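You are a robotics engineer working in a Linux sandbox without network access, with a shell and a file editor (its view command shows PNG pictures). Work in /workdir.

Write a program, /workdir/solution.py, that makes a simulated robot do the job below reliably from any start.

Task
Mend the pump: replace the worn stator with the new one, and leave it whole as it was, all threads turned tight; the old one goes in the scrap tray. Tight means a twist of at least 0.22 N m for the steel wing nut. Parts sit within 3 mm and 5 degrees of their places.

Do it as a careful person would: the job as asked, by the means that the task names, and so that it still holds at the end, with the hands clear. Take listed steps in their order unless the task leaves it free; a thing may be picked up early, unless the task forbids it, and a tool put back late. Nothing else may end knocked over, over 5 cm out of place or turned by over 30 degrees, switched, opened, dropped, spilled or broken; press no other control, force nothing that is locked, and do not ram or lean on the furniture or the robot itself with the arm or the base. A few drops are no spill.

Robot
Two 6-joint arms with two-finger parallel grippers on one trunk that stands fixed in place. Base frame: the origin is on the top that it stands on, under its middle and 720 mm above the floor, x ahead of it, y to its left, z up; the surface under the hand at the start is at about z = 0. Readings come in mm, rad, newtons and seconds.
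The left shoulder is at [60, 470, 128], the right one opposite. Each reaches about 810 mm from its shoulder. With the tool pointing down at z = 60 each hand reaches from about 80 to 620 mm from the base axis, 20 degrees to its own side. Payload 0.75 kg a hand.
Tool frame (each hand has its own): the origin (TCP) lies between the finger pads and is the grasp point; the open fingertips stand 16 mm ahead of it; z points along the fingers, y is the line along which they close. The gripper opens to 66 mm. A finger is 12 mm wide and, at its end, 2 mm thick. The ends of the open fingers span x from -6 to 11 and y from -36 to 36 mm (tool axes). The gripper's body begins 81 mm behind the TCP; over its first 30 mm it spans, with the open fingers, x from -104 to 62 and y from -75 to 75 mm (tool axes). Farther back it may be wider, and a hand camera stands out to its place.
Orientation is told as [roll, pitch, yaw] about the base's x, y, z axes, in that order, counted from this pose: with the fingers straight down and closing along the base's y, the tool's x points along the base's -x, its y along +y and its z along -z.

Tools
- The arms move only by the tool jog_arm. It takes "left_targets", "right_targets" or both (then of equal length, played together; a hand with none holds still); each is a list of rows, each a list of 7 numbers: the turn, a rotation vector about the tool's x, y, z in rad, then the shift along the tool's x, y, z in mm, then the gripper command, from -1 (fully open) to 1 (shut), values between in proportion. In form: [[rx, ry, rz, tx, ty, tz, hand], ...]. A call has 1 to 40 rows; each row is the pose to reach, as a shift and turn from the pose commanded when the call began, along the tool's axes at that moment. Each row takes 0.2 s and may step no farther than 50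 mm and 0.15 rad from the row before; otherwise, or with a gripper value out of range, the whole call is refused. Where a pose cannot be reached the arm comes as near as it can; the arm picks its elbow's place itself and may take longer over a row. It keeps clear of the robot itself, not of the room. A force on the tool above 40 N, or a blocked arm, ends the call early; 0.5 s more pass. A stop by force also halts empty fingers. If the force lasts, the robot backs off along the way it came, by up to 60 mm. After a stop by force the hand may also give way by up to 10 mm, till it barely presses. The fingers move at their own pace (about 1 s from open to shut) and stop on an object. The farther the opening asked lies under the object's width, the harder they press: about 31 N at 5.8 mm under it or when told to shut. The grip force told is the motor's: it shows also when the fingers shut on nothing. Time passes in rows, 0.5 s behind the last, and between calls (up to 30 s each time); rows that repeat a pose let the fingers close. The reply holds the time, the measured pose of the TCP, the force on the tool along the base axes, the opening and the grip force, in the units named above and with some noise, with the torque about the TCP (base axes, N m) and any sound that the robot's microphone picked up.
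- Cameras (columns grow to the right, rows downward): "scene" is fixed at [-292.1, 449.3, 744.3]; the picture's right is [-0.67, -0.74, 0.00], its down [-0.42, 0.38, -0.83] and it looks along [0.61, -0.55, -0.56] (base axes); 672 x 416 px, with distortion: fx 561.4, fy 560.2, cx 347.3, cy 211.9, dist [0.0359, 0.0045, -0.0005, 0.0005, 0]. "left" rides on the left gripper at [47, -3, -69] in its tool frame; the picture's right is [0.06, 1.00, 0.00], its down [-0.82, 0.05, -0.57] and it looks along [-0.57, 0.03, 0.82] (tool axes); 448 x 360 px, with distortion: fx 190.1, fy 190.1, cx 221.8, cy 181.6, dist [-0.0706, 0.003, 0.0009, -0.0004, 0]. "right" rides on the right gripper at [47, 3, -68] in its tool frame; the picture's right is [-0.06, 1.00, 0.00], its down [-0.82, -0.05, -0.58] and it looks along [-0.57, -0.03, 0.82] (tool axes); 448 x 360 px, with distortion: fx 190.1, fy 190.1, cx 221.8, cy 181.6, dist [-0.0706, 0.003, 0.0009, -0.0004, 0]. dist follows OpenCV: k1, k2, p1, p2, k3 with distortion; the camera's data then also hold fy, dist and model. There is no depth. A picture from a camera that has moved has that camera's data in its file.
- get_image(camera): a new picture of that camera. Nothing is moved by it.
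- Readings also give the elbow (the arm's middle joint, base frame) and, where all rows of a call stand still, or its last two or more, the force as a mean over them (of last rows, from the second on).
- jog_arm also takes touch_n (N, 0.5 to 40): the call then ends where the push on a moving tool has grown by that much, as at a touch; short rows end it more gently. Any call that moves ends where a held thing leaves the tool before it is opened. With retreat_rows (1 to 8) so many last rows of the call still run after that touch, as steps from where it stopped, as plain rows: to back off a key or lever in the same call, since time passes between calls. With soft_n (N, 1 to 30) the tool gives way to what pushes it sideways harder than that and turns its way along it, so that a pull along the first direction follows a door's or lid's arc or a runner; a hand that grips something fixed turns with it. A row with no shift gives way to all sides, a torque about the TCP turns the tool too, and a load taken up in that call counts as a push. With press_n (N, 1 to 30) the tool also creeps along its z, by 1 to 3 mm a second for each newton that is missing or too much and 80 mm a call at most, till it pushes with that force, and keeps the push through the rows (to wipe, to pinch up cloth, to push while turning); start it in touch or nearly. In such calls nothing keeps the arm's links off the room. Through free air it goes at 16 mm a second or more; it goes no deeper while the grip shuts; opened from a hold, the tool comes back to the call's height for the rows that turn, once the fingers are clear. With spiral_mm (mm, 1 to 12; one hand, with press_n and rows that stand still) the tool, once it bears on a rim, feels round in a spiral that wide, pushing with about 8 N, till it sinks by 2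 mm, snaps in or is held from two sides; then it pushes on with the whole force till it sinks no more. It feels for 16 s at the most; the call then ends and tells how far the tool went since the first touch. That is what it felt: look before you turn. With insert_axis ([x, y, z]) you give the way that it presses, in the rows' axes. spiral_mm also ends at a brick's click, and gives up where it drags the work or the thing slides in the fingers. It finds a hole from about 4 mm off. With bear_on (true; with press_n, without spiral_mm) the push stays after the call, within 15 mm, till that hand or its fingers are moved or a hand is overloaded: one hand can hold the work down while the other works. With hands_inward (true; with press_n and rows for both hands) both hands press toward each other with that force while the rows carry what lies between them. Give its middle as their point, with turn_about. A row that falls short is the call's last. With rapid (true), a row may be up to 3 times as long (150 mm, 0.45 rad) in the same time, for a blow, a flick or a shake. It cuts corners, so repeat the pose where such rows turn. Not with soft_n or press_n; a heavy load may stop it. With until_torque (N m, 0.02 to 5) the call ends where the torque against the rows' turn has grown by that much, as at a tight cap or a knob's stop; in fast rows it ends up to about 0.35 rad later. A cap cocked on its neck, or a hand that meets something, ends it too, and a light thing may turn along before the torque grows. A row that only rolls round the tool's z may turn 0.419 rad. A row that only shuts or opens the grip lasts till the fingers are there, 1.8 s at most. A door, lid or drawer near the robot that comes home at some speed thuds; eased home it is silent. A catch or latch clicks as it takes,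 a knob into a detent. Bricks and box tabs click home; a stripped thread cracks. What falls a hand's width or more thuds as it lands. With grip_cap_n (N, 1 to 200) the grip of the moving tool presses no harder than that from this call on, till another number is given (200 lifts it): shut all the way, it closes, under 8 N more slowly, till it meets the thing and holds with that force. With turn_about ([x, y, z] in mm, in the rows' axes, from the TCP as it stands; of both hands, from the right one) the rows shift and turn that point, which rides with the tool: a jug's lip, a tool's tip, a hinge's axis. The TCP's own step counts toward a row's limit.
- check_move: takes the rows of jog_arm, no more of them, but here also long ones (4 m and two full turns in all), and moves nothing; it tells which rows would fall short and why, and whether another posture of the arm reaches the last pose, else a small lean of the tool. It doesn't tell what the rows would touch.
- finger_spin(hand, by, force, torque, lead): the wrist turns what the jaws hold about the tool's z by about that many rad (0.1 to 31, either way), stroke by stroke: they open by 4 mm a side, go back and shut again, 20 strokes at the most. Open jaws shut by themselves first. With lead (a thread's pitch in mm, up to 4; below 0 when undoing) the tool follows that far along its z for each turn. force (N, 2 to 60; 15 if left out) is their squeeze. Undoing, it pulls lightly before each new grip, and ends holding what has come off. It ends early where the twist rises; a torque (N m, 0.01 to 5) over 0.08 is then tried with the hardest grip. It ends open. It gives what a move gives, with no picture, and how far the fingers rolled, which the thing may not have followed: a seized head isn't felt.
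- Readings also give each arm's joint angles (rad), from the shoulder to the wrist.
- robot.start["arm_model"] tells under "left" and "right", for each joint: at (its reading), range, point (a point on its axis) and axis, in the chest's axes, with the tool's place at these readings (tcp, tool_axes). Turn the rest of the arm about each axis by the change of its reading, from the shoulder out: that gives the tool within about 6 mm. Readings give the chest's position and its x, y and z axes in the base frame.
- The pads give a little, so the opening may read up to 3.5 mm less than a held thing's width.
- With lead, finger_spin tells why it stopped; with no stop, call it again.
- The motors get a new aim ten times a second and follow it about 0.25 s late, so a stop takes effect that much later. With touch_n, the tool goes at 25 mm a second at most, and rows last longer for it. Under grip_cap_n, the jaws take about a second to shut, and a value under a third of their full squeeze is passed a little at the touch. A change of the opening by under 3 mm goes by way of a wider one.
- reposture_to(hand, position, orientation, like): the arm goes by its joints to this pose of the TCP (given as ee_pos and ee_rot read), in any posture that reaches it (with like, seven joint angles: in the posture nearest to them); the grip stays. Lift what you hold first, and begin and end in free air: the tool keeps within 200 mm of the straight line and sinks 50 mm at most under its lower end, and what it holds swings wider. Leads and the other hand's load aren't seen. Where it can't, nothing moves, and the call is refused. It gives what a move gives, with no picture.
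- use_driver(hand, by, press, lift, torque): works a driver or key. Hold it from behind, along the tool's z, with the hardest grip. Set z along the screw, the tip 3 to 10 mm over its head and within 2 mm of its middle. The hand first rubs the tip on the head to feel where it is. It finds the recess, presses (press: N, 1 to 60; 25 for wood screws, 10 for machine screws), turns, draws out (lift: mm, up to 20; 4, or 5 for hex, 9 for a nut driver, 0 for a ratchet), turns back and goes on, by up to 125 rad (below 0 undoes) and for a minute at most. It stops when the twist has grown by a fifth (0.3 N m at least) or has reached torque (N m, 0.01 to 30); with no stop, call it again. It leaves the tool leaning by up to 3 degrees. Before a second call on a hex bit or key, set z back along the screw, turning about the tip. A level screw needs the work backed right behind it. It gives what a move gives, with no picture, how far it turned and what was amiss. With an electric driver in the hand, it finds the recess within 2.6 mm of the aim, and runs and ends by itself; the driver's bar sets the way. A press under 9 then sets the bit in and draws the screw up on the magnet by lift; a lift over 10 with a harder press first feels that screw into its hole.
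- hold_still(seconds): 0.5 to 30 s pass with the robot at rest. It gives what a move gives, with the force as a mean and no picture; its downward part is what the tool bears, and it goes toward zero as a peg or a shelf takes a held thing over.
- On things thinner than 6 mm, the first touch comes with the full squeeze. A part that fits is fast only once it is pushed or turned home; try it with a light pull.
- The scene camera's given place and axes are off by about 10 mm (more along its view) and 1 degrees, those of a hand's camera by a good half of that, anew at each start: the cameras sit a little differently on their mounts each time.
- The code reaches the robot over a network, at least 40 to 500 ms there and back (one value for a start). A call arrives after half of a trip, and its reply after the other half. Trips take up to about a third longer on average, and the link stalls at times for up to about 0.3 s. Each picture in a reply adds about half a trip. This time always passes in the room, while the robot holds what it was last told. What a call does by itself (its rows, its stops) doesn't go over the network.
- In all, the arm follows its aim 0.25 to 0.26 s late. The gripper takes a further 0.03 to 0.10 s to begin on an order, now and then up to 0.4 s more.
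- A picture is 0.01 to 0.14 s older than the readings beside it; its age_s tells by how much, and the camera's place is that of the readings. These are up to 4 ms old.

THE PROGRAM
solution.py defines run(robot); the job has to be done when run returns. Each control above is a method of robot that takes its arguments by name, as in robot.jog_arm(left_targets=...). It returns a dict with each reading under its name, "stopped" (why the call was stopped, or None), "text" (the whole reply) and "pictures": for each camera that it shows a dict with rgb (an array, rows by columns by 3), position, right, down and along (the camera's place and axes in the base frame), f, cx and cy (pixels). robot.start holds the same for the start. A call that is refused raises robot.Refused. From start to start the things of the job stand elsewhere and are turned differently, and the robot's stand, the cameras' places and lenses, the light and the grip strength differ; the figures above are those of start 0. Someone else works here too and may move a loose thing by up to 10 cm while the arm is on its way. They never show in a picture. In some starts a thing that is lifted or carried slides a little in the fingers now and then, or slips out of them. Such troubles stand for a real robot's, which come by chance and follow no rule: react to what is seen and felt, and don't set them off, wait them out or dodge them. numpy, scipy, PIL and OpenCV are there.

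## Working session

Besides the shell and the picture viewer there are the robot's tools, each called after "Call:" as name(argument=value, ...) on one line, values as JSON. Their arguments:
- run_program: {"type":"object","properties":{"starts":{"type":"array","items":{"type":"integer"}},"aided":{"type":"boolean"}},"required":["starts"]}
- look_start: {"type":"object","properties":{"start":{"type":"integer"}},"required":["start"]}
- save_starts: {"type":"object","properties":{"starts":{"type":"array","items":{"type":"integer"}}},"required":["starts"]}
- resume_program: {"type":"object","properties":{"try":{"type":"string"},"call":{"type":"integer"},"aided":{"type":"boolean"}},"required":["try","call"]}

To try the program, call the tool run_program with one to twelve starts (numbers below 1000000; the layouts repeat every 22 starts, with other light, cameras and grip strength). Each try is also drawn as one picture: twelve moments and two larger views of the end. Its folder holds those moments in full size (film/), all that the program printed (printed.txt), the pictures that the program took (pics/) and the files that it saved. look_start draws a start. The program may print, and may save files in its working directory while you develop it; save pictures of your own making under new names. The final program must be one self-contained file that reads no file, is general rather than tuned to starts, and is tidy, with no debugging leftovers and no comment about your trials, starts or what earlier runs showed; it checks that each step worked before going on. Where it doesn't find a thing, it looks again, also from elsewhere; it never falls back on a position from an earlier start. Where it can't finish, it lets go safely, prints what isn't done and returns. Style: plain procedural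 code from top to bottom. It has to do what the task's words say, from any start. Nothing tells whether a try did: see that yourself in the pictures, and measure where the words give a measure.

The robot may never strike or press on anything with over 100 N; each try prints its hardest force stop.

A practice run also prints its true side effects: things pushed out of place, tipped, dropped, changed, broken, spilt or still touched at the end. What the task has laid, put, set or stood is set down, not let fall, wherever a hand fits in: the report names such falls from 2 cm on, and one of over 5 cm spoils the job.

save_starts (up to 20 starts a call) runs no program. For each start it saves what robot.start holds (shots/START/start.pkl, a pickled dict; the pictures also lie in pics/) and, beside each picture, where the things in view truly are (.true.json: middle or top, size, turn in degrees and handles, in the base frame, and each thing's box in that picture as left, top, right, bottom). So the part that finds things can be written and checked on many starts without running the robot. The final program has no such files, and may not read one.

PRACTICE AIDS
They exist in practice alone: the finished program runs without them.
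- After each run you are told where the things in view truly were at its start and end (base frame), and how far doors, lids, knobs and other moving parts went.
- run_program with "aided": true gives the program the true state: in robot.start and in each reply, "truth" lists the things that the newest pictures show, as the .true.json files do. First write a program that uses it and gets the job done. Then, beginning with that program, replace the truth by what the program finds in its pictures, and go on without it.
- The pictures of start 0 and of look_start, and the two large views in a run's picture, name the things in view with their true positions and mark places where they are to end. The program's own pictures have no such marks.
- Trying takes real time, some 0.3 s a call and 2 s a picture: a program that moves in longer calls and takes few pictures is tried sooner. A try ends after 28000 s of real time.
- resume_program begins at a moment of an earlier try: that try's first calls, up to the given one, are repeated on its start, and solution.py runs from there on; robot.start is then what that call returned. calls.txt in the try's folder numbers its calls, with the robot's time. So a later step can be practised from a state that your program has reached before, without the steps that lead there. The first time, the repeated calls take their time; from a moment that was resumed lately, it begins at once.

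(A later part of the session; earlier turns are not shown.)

```bash
cd /workdir; for s in 142 140; do awk '/^STEP 10/,0' runs/029_start$s/trace.txt | grep "tstroke\|tight\|turned\|left \[\|STEP\|grasp" | cut -c1-200; done; tail -60 runs/030_start148/calls.txt | cut -c1-160 | head -5
```

```text
STEP 10 transfer left wing nut time 710.00
    grasp left wing nut left [-90.0 0.0 0.0] room 27.57 wrist [1.1 0.2]
    travel left [228.4 303.7 302.8] [228.4 303.7 302.8] [375.6 134.0 120.0] [375.6 134.0 69.2] head -60.04 room 28.74 slack 110.39
    travel left [376.3 133.0 48.5] [376.3 133.0 225.0] [279.3 65.4 225.0] [279.3 65.4 199.6] head -10.14 room 28.28 slack 59.49
    tstroke 146.17 2.70 148.87 14.80 [1.3 -2.4 0.8] 0.09 None [-0.2 -0.0 -0.7 0.4 0.3 3.4] T[277, 62] foot 146 yaw -27 tilt 0
    tstroke 145.55 2.70 148.68 14.80 [0.4 -1.0 0.3] 0.06 None [-0.2 -0.0 -0.8 0.2 0.4 3.4] T[277, 62] foot 146 yaw 154 tilt 0
    tstroke 144.92 2.70 148.45 14.40 [-0.5 0.2 0.5] 0.03 None [-0.5 -0.2 -0.7 1.5 -0.4 3.2] T[277, 62] foot 145 yaw -24 tilt 0
    tstroke 144.30 2.70 147.98 14.30 [0.5 -1.8 0.0] 0.07 None [-0.2 -0.1 -0.8 0.5 0.1 3.1] T[277, 62] foot 144 yaw 158 tilt 0
    tstroke 143.67 2.70 147.67 13.90 [0.4 -0.9 0.5] 0.05 None [-0.3 -0.0 -0.7 0.5 0.3 2.7] T[277, 62] foot 144 yaw -10 tilt 0
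    tstroke 143.05 2.70 147.58 13.90 [0.2 -1.8 0.2] 0.09 None [-0.2 -0.1 -0.5 0.9 0.1 1.8] T[277, 62] foot 143 yaw 172 tilt 0
    tstroke 142.42 2.70 145.20 13.90 [1.0 -4.4 0.0] 0.07 None [0.0 0.1 -1.0 -0.4 0.7 3.0] T[277, 62] foot 142 yaw -7 tilt 0
    tstroke 141.80 2.70 144.89 13.90 [1.3 -2.7 -0.3] 0.09 None [-0.1 0.0 -0.9 0.4 0.3 3.1] T[277, 62] foot 142 yaw 174 tilt 0
    tstroke 141.17 2.70 145.19 13.90 [1.2 -3.4 0.3] 0.06 None [-0.1 0.1 -0.9 -0.2 0.7 2.4] T[277, 62] foot 141 yaw -6 tilt 0
    tstroke 140.55 2.70 143.97 13.90 [0.4 -1.8 -0.3] 0.08 None [-0.4 -0.1 -0.8 0.9 0.0 2.7] T[277, 62] foot 141 yaw 173 tilt 0
    tstroke 140.40 0.31 143.82 13.90 [1.3 -1.8 -0.3] 0.04 None [-0.2 0.1 -0.9 0.9 0.1 2.8] T[277, 62] foot 140 yaw 131 tilt 0
    left [278.3 65.7 140.4] 40.78 [-1.3 -0.4 0.1 1.0 -0.4 7.9] T[277, 62] foot 140 yaw 131 tilt 0
STEP 11 tighten_in_turn  time 835.10
    grasp left wing nut left [-90.0 0.0 0.0] room 4.17 wrist [1.5 -0.2]
    travel left [278.8 65.7 205.8] [278.8 65.7 225.0] [278.7 65.3 225.0] [278.7 65.3 209.5] head -49.22 room 24.09 slack 54.77
    tstroke 139.90 2.70 143.24 15.00 [0.5 -1.3 -0.3] 0.08 None [-0.3 -0.0 -0.7 -0.2 -0.2 2.9] T[277, 62] foot 140 yaw -30 tilt 0
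    tstroke 139.59 1.09 143.06 13.90 [-0.7 1.5 -0.3] -0.11 stopped in row 21 (left hand): the torque grew by the amount asked; the commanded pose is now the measured one [0.0 0.0 0.0 0.0 0.0 0.0] T[27
    tight 1.09 -0.11 13.90 [-0.7 1.5 -0.3] [0.0 0.0 0.0 0.0 0.0 0.0] T[277, 62] foot 140 yaw -95 tilt 0
    tight 1.13 0.23 13.90 [-0.7 1.7 0.2] [-0.0 0.1 -1.4 0.0 0.0 0.0] T[277, 62] foot 140 yaw -95 tilt 0
    tight 1.16 0.29 14.00 [0.7 -1.4 -0.2] [0.0 0.0 -1.5 0.0 0.0 0.0] T[277, 62] foot 140 yaw -97 tilt 0
    tight 1.20 0.32 14.00 [-0.6 -0.3 1.0] [0.1 0.0 -1.6 0.0 0.0 0.0] T[277, 62] foot 140 yaw -98 tilt 0
    tight 1.23 0.29 14.00 [-0.4 -0.6 0.0] [-0.0 0.0 -1.6 0.0 0.1 0.0] T[277, 62] foot 140 yaw -100 tilt 0
    tight 1.27 0.29 14.00 [-0.8 -0.5 0.4] [0.0 -0.0 -1.4 -0.1 0.1 0.0] T[277, 62] foot 140 yaw -102 tilt 0
    tstroke 139.51 1.70 143.12 14.10 [-0.5 0.5 1.9] 0.23 stopped in row 7 (left hand): the torque grew by the amount asked; the commanded pose is now the measured one [0.0 0.0 0.0 0.0 0.0 0.0] T[277, 
    tight 1.70 0.23 14.10 [-0.5 0.5 1.9] [0.0 0.0 0.0 0.0 0.0 0.0] T[277, 62] foot 140 yaw -126 tilt 0
    tight 1.74 0.46 14.60 [-0.5 -1.2 -0.1] [-0.1 -0.0 -0.9 0.1 0.1 0.0] T[277, 62] foot 140 yaw -126 tilt 0
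    turned 4.76
    left [278.3 65.8 139.5] -36.05 [-1.2 -0.8 0.3 1.8 -3.0 6.5] T[277, 62] foot 140 yaw -126 tilt 0
    grasp right wing nut right [-90.0 0.0 0.0] room 4.03 wrist [1.5 -0.2]
    travel left [278.1 67.2 206.7] [278.1 67.2 225.0] [230.3 299.9 298.1] [230.3 299.9 298.1] head -68.75 room 25.88 slack 156.08
    tstroke 139.95 0.44 144.25 13.80 [-0.7 -0.5 0.1] -0.10 stopped in row 9 (right hand): the torque grew by the amount asked; the commanded pose is now the measured one [0.0 0.0 0.0 0.0 0.0 0.0] T[27
    tight 0.44 -0.10 13.80 [-0.7 -0.5 0.1] [0.0 0.0 0.0 0.0 0.0 0.0] T[277, -62] foot 140 yaw 63 tilt 0
    tight 0.48 0.15 13.70 [1.0 -0.4 0.2] [0.0 -0.0 -1.3 0.0 0.0 0.0] T[277, -62] foot 140 yaw 62 tilt 0
    tight 0.51 0.23 13.80 [0.5 0.0 0.2] [0.0 0.0 -1.4 0.0 0.0 0.0] T[277, -62] foot 140 yaw 61 tilt 0
    tight 0.55 0.20 13.80 [0.1 1.0 1.0] [0.0 -0.1 -1.4 0.0 -0.1 0.1] T[277, -62] foot 140 yaw 59 tilt 0
    tight 0.58 0.25 13.80 [1.7 1.0 2.2] [-0.0 -0.1 -1.4 0.0 -0.1 0.1] T[277, -62] foot 140 yaw 57 tilt 0
    tight 0.62 0.25 13.80 [2.0 1.6 4.8] [-0.1 -0.0 -1.3 0.0 -0.2 0.1] T[277, -62] foot 140 yaw 55 tilt 0
    tstroke 139.79 1.46 144.24 13.90 [-0.7 -0.4 -0.5] 0.03 stopped in row 12 (right hand): the torque grew by the amount asked; the commanded pose is now the measured one [0.0 0.0 0.0 0.0 0.0 0.0] T[2
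    tight 1.46 0.03 13.90 [-0.7 -0.4 -0.5] [0.0 0.0 0.0 0.0 0.0 0.0] T[277, -62] foot 140 yaw 7 tilt 0
    tight 1.49 0.48 13.90 [-0.3 -1.4 -0.9] [0.1 0.0 -1.3 0.0 0.0 0.0] T[277, -62] foot 140 yaw 7 tilt 0
    turned 1.42
    left [278.8 -58.3 139.8] 96.93 [0.7 -0.4 -0.6 0.2 0.8 2.7] T[277, -62] foot 140 yaw 7 tilt 0
    grasp left wing nut left [-90.0 0.0 0.0] room 3.22 wrist [1.5 1.1]
    travel left [230.5 300.4 303.4] [230.5 300.4 303.4] [277.9 65.3 225.0] [277.9 65.3 208.6] head -126.05 room 28.76 slack 55.65
    tstroke 139.40 1.67 143.22 13.90 [0.0 -0.4 -2.9] 0.03 stopped in row 8 (left hand): the torque grew by the amount asked; the commanded pose is now the measured one [0.0 0.0 0.0 0.0 0.0 0.0] T[277,
    tight 1.67 0.03 13.90 [0.0 -0.4 -2.9] [0.0 0.0 0.0 0.0 0.0 0.0] T[277, 62] foot 140 yaw -125 tilt 0
    tight 1.71 0.43 13.90 [-1.3 -1.7 -1.8] [0.1 0.1 -1.7 0.0 0.0 0.0] T[277, 62] foot 140 yaw -125 tilt 0
    tight 1.74 0.59 14.00 [-0.8 -0.5 1.5] [-0.0 0.1 -1.9 0.0 0.0 0.0] T[277, 62] foot 140 yaw -126 tilt 0
    turned 0.48
    left [278.4 65.6 139.3] -35.67 [-0.8 -0.5 -0.6 -0.5 -1.1 9.4] T[277, 62] foot 140 yaw -126 tilt 0
    travel left [279.1 66.8 251.0] [230.3 299.9 298.1] head -68.75 room 58.69 slack 156.20
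STEP 10 transfer left wing nut time 863.80
    grasp left wing nut left [-90.0 0.0 0.0] room 26.48 wrist [1.1 0.2]
    travel left [226.8 300.5 303.0] [226.8 300.5 303.0] [362.3 97.6 120.0] [362.3 97.6 69.0] head -60.59 room 28.39 slack 94.62
    travel left [361.6 99.9 48.9] [361.6 99.9 225.0] [276.5 14.3 225.0] [276.5 14.3 200.6] head -13.53 room 26.98 slack 20.44
    tstroke 146.15 2.70 145.65 14.80 [-2.3 3.2 1.0] 0.04 None [-1.4 0.2 -0.2 1.8 0.0 6.9] T[277, 12] foot 146 yaw -36 tilt 0
    tstroke 145.53 2.70 146.04 13.80 [1.3 -2.9 -0.4] 0.07 None [-0.7 0.4 -0.4 -0.6 1.8 7.7] T[277, 12] foot 146 yaw 159 tilt 0
    tstroke 144.90 2.70 146.04 13.70 [0.8 -1.1 0.1] 0.05 None [-1.1 0.3 -0.7 -0.1 1.3 8.8] T[277, 12] foot 145 yaw -18 tilt 0
    tstroke 144.28 2.70 146.14 13.70 [2.0 -4.7 -0.1] 0.04 None [-1.1 0.3 -0.7 0.1 1.2 9.5] T[277, 12] foot 144 yaw 164 tilt 0
    tstroke 143.65 2.70 147.94 13.70 [-0.7 0.6 0.5] 0.07 None [-1.5 0.2 -0.1 0.9 0.5 8.1] T[277, 12] foot 144 yaw -17 tilt 0
    tstroke 143.03 2.70 147.14 13.70 [-0.3 -0.8 -0.3] 0.00 None [-1.4 0.2 -0.8 1.1 0.6 7.8] T[277, 12] foot 143 yaw 163 tilt 0
    tstroke 142.41 2.70 146.46 13.90 [-1.4 1.3 -0.3] 0.07 None [-1.6 0.1 -0.5 1.9 -0.0 7.5] T[277, 12] foot 142 yaw -17 tilt 0
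    tstroke 141.78 2.70 145.38 13.90 [-0.2 0.9 0.2] 0.05 None [-1.5 0.0 -0.7 1.6 0.1 7.6] T[277, 12] foot 142 yaw 163 tilt 0
    tstroke 141.16 2.70 144.95 13.70 [-1.5 0.1 1.1] 0.05 None [-1.4 0.2 -0.4 1.5 0.4 7.4] T[277, 12] foot 141 yaw -17 tilt 0
    tstroke 140.53 2.70 144.43 13.70 [-1.7 -0.3 0.5] 0.04 None [-1.4 0.3 -0.4 1.6 0.5 7.1] T[277, 12] foot 141 yaw 163 tilt 0
    tstroke 140.40 0.21 144.37 13.80 [-0.9 -2.3 3.2] 0.06 None [-1.1 0.2 -0.3 1.1 1.2 6.7] T[277, 12] foot 140 yaw 126 tilt 0
    left [277.2 14.0 140.4] 35.62 [-1.3 0.2 0.1 0.3 -1.0 5.8] T[277, 12] foot 140 yaw 126 tilt 0
STEP 11 tighten_in_turn  time 1030.50
    grasp left wing nut left [-90.0 0.0 0.0] room 4.09 wrist [1.6 -0.2]
    travel left [278.5 13.6 203.8] [278.5 13.6 225.0] [277.5 13.5 225.0] [277.5 13.5 209.5] head -54.38 room 22.08 slack 14.91
    tstroke 139.86 2.70 143.94 14.80 [-2.3 4.2 4.2] 0.05 None [-1.3 0.3 -0.2 1.4 -0.8 3.0] T[277, 12] foot 140 yaw -40 tilt 0
    tstroke 139.58 0.98 142.66 14.00 [-0.6 1.1 0.3] -0.06 stopped in row 19 (left hand): the torque grew by the amount asked; the commanded pose is now the measured one [0.0 0.0 0.0 0.0 0.0 0.0] T[277
    tight 0.98 -0.06 14.00 [-0.6 1.1 0.3] [0.0 0.0 0.0 0.0 0.0 0.0] T[277, 12] foot 140 yaw -97 tilt 0
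    tight 1.01 0.26 14.00 [0.4 -1.4 1.5] [0.1 0.0 -1.0 0.0 0.0 0.0] T[277, 12] foot 140 yaw -98 tilt 0
    tight 1.05 0.27 14.00 [-0.8 1.1 -4.0] [0.1 0.1 -1.3 0.0 0.1 0.0] T[277, 12] foot 140 yaw -99 tilt 0
    tight 1.08 0.28 14.00 [0.0 -0.1 0.3] [0.1 0.0 -1.2 0.0 0.1 0.0] T[277, 12] foot 140 yaw -101 tilt 0
    tight 1.12 0.35 14.00 [-0.7 -0.4 0.9] [0.1 0.0 -1.2 0.0 0.1 0.0] T[277, 12] foot 140 yaw -103 tilt 0
    tight 1.15 0.31 14.10 [-1.3 1.6 -2.0] [0.1 0.0 -1.2 0.0 0.1 0.0] T[277, 12] foot 140 yaw -104 tilt 0
    tstroke 139.52 1.47 142.55 14.10 [0.3 0.1 -1.2] 0.09 stopped in row 5 (left hand): the torque grew by the amount asked; the commanded pose is now the measured one [0.0 0.0 0.0 0.0 0.0 0.0] T[277, 
    tight 1.47 0.09 14.10 [0.3 0.1 -1.2] [0.0 0.0 0.0 0.0 0.0 0.0] T[277, 12] foot 140 yaw -123 tilt 0
    tight 1.51 0.46 14.10 [-0.8 -0.8 1.4] [0.0 0.0 -1.4 0.0 0.1 0.0] T[277, 12] foot 140 yaw -123 tilt 0
    turned 4.61
    left [277.3 13.8 139.4] -33.61 [-0.0 0.0 -0.0 1.2 -2.5 -2.4] T[277, 12] foot 140 yaw -123 tilt 0
    grasp right wing nut right [-90.0 0.0 0.0] room 4.08 wrist [1.4 -0.2]
    travel left [277.0 14.6 203.6] [277.0 14.6 225.0] [230.1 299.9 298.2] [230.1 299.9 298.2] head -68.75 room 22.98 slack 155.35
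    tstroke 140.02 0.45 143.02 13.80 [-0.7 -0.1 1.7] -0.05 stopped in row 11 (right hand): the torque grew by the amount asked; the commanded pose is now the measured one [0.0 0.0 0.0 0.0 0.0 0.0] T[2
    tight 0.45 -0.05 13.80 [-0.7 -0.1 1.7] [0.0 0.0 0.0 0.0 0.0 0.0] T[277, -112] foot 140 yaw 55 tilt 0
    tight 0.48 0.17 13.80 [0.3 -0.5 -0.3] [-0.0 0.1 -0.9 0.0 0.0 0.0] T[277, -112] foot 140 yaw 54 tilt 0
    tight 0.52 0.22 13.80 [0.6 0.1 1.5] [-0.1 -0.0 -1.0 0.0 0.0 0.0] T[277, -112] foot 140 yaw 53 tilt 0
    tight 0.55 0.18 13.80 [0.7 -0.5 1.0] [-0.0 -0.0 -1.1 0.0 0.0 0.0] T[277, -112] foot 140 yaw 51 tilt 0
    tight 0.59 0.24 13.80 [1.2 0.8 4.1] [-0.1 0.1 -1.1 0.0 0.0 0.0] T[277, -112] foot 140 yaw 49 tilt 0
    tight 0.62 0.21 13.80 [0.8 0.1 -1.6] [-0.1 0.0 -1.3 0.0 0.0 0.0] T[277, -112] foot 140 yaw 48 tilt 0
    tstroke 139.85 1.53 142.89 13.90 [-1.1 0.5 3.6] 0.07 stopped in row 12 (right hand): the torque grew by the amount asked; the commanded pose is now the measured one [0.0 0.0 0.0 0.0 0.0 0.0] T[277
    tight 1.53 0.07 13.90 [-1.1 0.5 3.6] [0.0 0.0 0.0 0.0 0.0 0.0] T[277, -112] foot 140 yaw -5 tilt 0
    tight 1.57 0.40 13.90 [-0.6 -1.1 2.4] [-0.0 0.0 -1.3 0.0 0.0 0.0] T[277, -112] foot 140 yaw -5 tilt 0
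    tight 1.60 0.46 13.90 [0.9 -0.4 0.7] [-0.0 -0.1 -1.6 0.0 0.0 0.0] T[277, -112] foot 140 yaw -6 tilt 0
    turned 1.60
    left [277.4 -110.1 139.8] 83.69 [0.9 -0.5 -0.1 0.2 1.8 7.7] T[277, -112] foot 140 yaw -6 tilt 0
    grasp left wing nut left [-90.0 0.0 0.0] room 3.11 wrist [1.6 1.0]
    travel left [227.4 299.5 303.3] [227.4 299.5 303.3] [277.0 13.3 225.0] [277.0 13.3 208.5] head -123.61 room 28.78 slack 15.60
    tstroke 139.42 1.45 142.59 14.00 [0.4 -0.2 1.4] 0.03 stopped in row 8 (left hand): the torque grew by the amount asked; the commanded pose is now the measured one [0.0 0.0 0.0 0.0 0.0 0.0] T[277, 
    tight 1.45 0.03 14.00 [0.4 -0.2 1.4] [0.0 0.0 0.0 0.0 0.0 0.0] T[277, 12] foot 140 yaw -122 tilt 0
    tight 1.49 0.43 14.00 [0.3 -1.3 0.4] [0.0 -0.0 -1.4 0.0 0.0 0.0] T[277, 12] foot 140 yaw -122 tilt 0
    tight 1.52 0.58 14.10 [-1.5 0.9 -0.6] [0.1 0.0 -1.7 0.2 0.0 0.0] T[277, 12] foot 140 yaw -123 tilt 0
    turned 0.47
    left [277.3 13.9 139.4] -32.69 [-0.0 0.0 -0.5 0.3 -1.4 -2.3] T[277, 12] foot 140 yaw -123 tilt 0
    travel left [279.4 12.6 242.5] [230.1 299.9 298.2] head -68.75 room 50.28 slack 155.34
540 867.1 s jog_arm
541 868.0 s jog_arm
542 869.0 s jog_arm
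543 869.1 s get_image
544 870.4 s jog_arm
```

View /workdir/runs/030_start146/film.png

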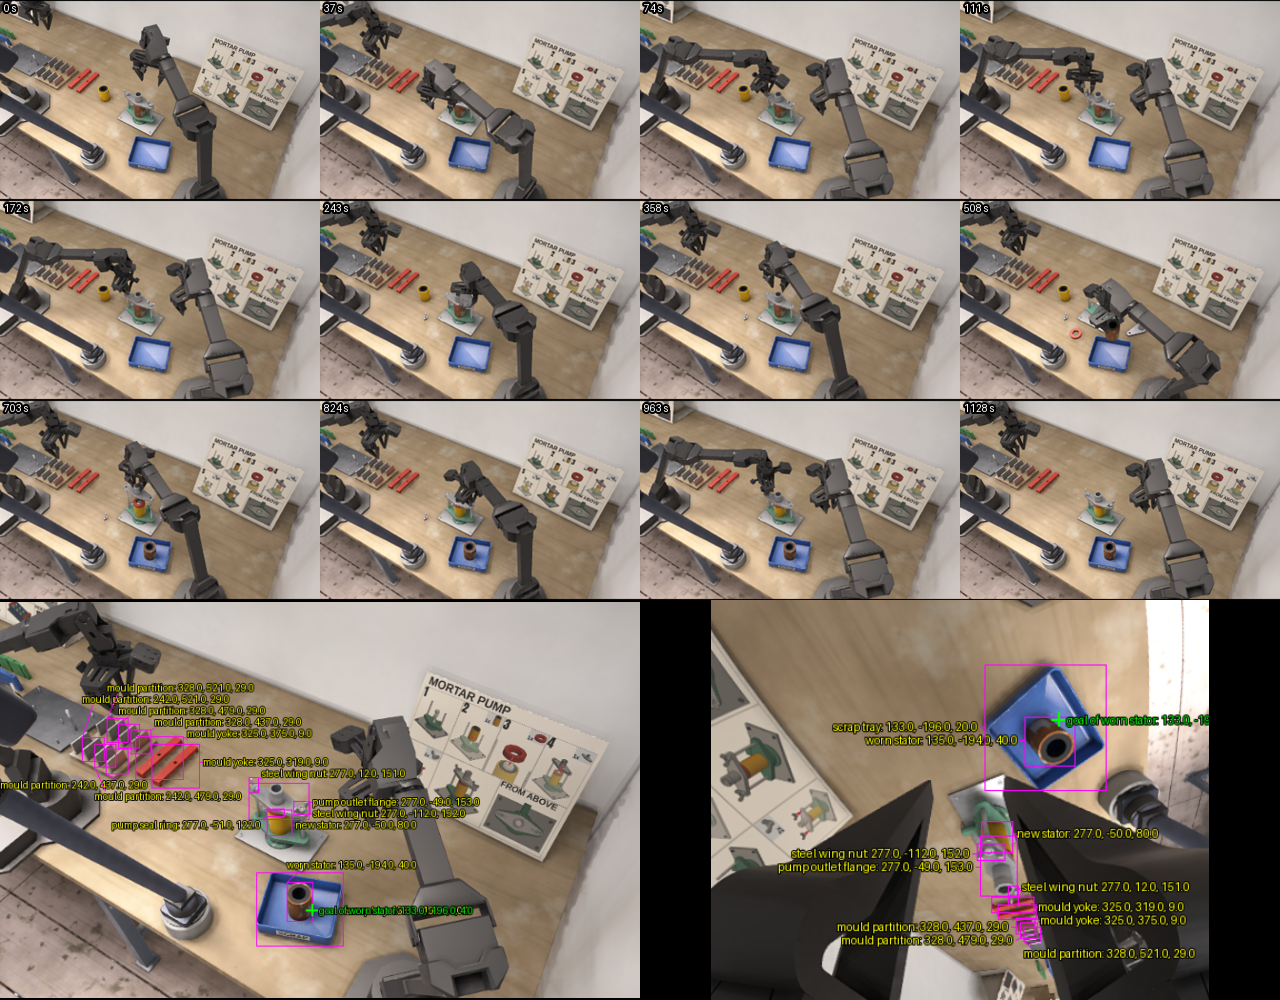

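```bash
cd /workdir && cmp solution.py builds/v5.py && echo same && wc -l solution.py && python3 -m py_compile solution.py && grep -nE "open\(|pickle|\.save|imwrite|truth|exec\(|#dev|start [0-9]|TODO" solution.py | head -20; ls runs | tail -15
```

```text
same
2034 solution.py
512:# The motors' readings differ from the truth by an offset in each joint, a sag and a shift of the
029_start140
029_start141
029_start142
030_start143
030_start144
030_start145
030_start146
030_start147
030_start148
030_start149
030_start150
030_start151
030_start152
030_start153
030_start154
```

```bash
cd /workdir && for s in 146 147 148; do echo "=== $s"; cat runs/030_start$s/printed.txt; ls runs/030_start$s; done
```

```text
=== 146
The worn stator has slipped from the fingers.
The outlet flange has slipped from the fingers.
The pump is mended.
calls.txt
film
film.png
pics
printed.txt
solution.py
=== 147
The left wing nut has slipped from the fingers.
The pump is mended.
calls.txt
film
film.png
pics
printed.txt
solution.py
=== 148
The pump is mended.
calls.txt
film
film.png
pics
printed.txt
solution.py
```

View /workdir/runs/030_start148/film.png

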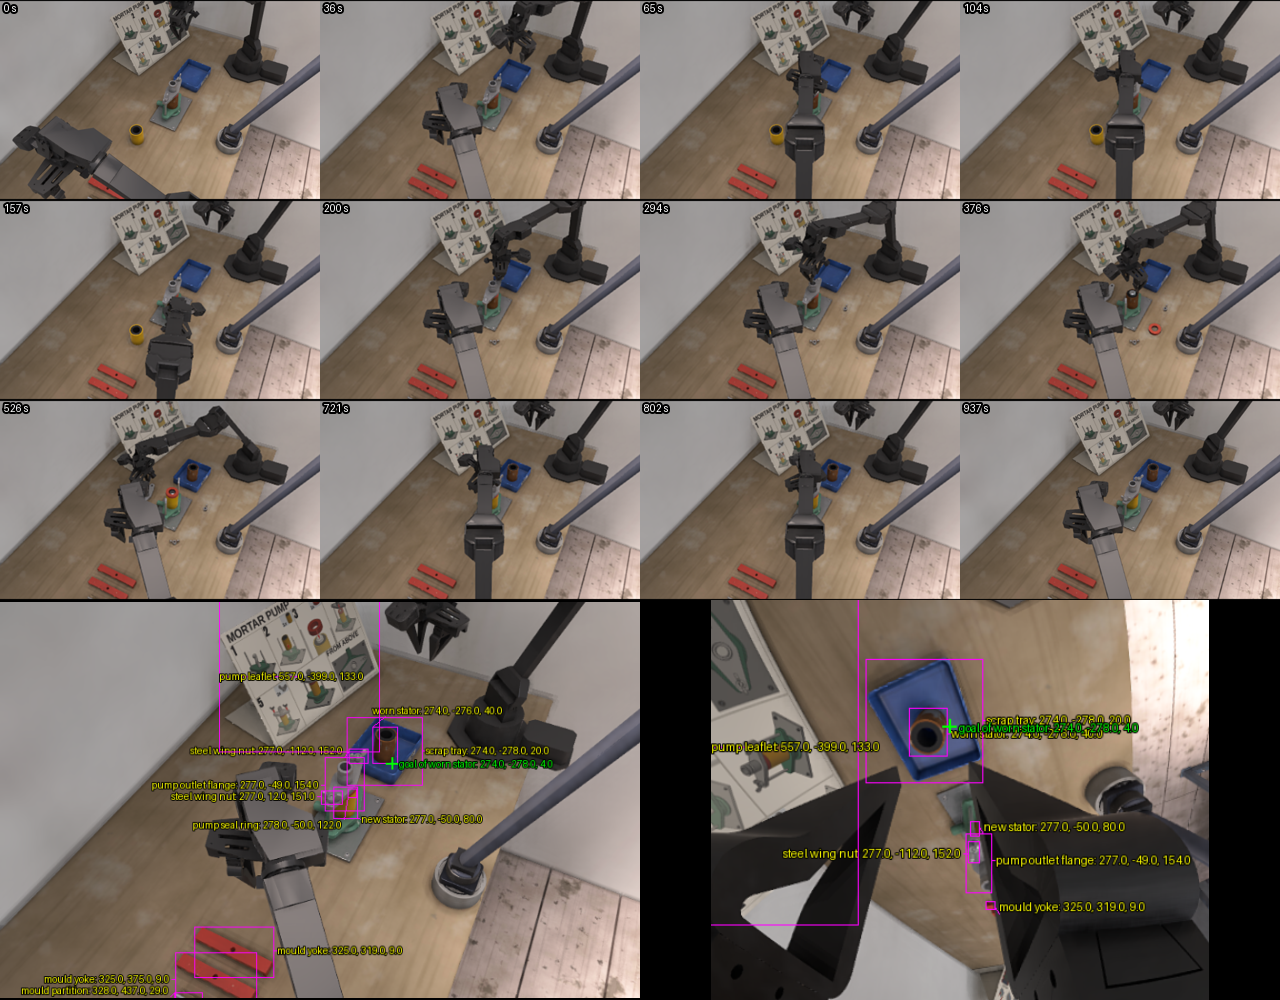

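View /workdir/runs/030_start147/film.png

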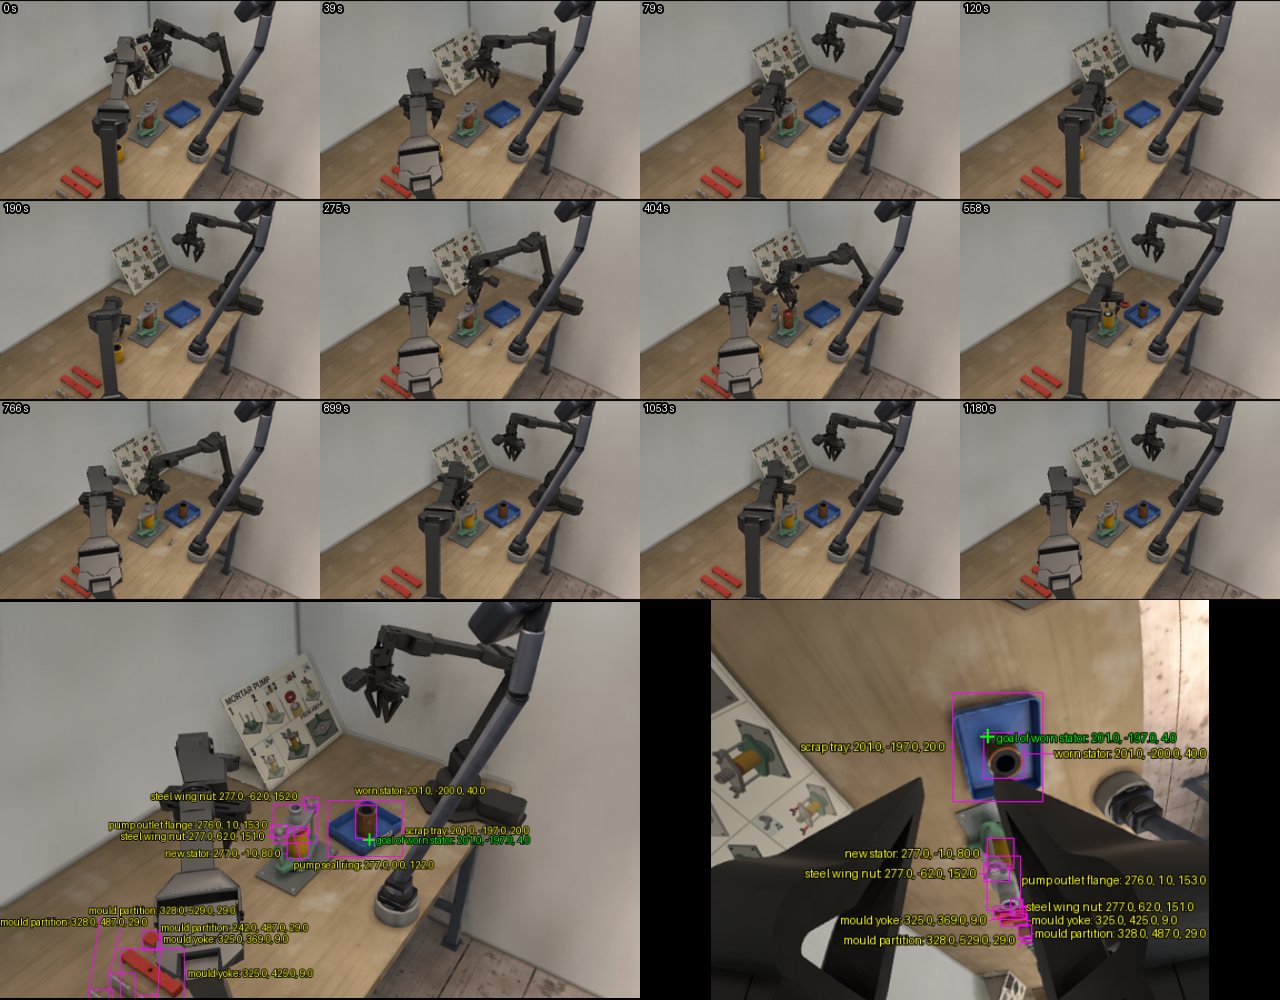

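```bash
cd /workdir && wc -l runs/030_start1*/calls.txt && tail -90 runs/030_start148/calls.txt | cut -c1-220
```

```text
   643 runs/030_start143/calls.txt
   601 runs/030_start144/calls.txt
   610 runs/030_start145/calls.txt
   676 runs/030_start146/calls.txt
   724 runs/030_start147/calls.txt
   599 runs/030_start148/calls.txt
   630 runs/030_start149/calls.txt
   632 runs/030_start150/calls.txt
   638 runs/030_start151/calls.txt
   595 runs/030_start152/calls.txt
   722 runs/030_start153/calls.txt
   615 runs/030_start154/calls.txt
  7685 total
510 819.6 s jog_arm
511 822.1 s jog_arm
512 822.1 s get_image
513 823.8 s jog_arm
514 824.8 s jog_arm
515 825.7 s jog_arm
516 825.8 s get_image
517 827.4 s jog_arm
518 828.4 s jog_arm
519 829.4 s jog_arm
520 830.3 s jog_arm
521 831.3 s jog_arm
522 832.3 s jog_arm
523 833.3 s jog_arm
524 834.3 s jog_arm
525 835.2 s jog_arm
526 836.8 s jog_arm
527 837.8 s jog_arm
528 845.8 s jog_arm
529 849.8 s jog_arm
530 855.6 s jog_arm
531 856.3 s jog_arm
532 857.1 s jog_arm
533 857.9 s jog_arm
534 858.6 s jog_arm
535 859.4 s jog_arm
536 860.1 s jog_arm
537 864.4 s jog_arm
538 865.1 s jog_arm
539 866.1 s jog_arm
540 867.1 s jog_arm
541 868.0 s jog_arm
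542 869.0 s jog_arm
543 869.1 s get_image
544 870.4 s jog_arm
545 875.6 s jog_arm
546 878.3 s jog_arm
547 878.4 s get_image
548 879.9 s jog_arm
549 880.9 s jog_arm
550 881.8 s jog_arm
551 882.8 s jog_arm
552 882.9 s get_image
553 884.2 s jog_arm
554 885.2 s jog_arm
555 886.2 s jog_arm
556 887.2 s jog_arm
557 888.4 s jog_arm
558 889.3 s jog_arm
559 891.8 s jog_arm
560 892.6 s jog_arm
561 893.4 s jog_arm
562 894.2 s jog_arm
563 895.0 s jog_arm
564 895.7 s jog_arm
565 897.1 s jog_arm
566 898.0 s jog_arm
567 899.0 s jog_arm
568 900.0 s jog_arm
569 900.1 s get_image
570 901.3 s jog_arm
571 904.4 s jog_arm
572 908.2 s jog_arm
573 908.2 s get_image
574 909.6 s jog_arm
575 910.6 s jog_arm
576 911.6 s jog_arm
577 912.6 s jog_arm
578 913.6 s jog_arm
579 914.6 s jog_arm
580 915.5 s jog_arm
581 916.5 s jog_arm
582 917.5 s jog_arm
583 918.5 s jog_arm
584 918.6 s get_image
585 920.0 s jog_arm
586 921.0 s jog_arm
587 922.0 s jog_arm
588 923.0 s jog_arm
589 925.5 s jog_arm
590 926.3 s jog_arm
591 927.2 s jog_arm
592 928.2 s jog_arm
593 929.2 s jog_arm
594 930.2 s jog_arm
595 930.2 s get_image
596 932.0 s jog_arm
597 933.0 s jog_arm
598 934.1 s jog_arm
599 937.4 s jog_arm
```

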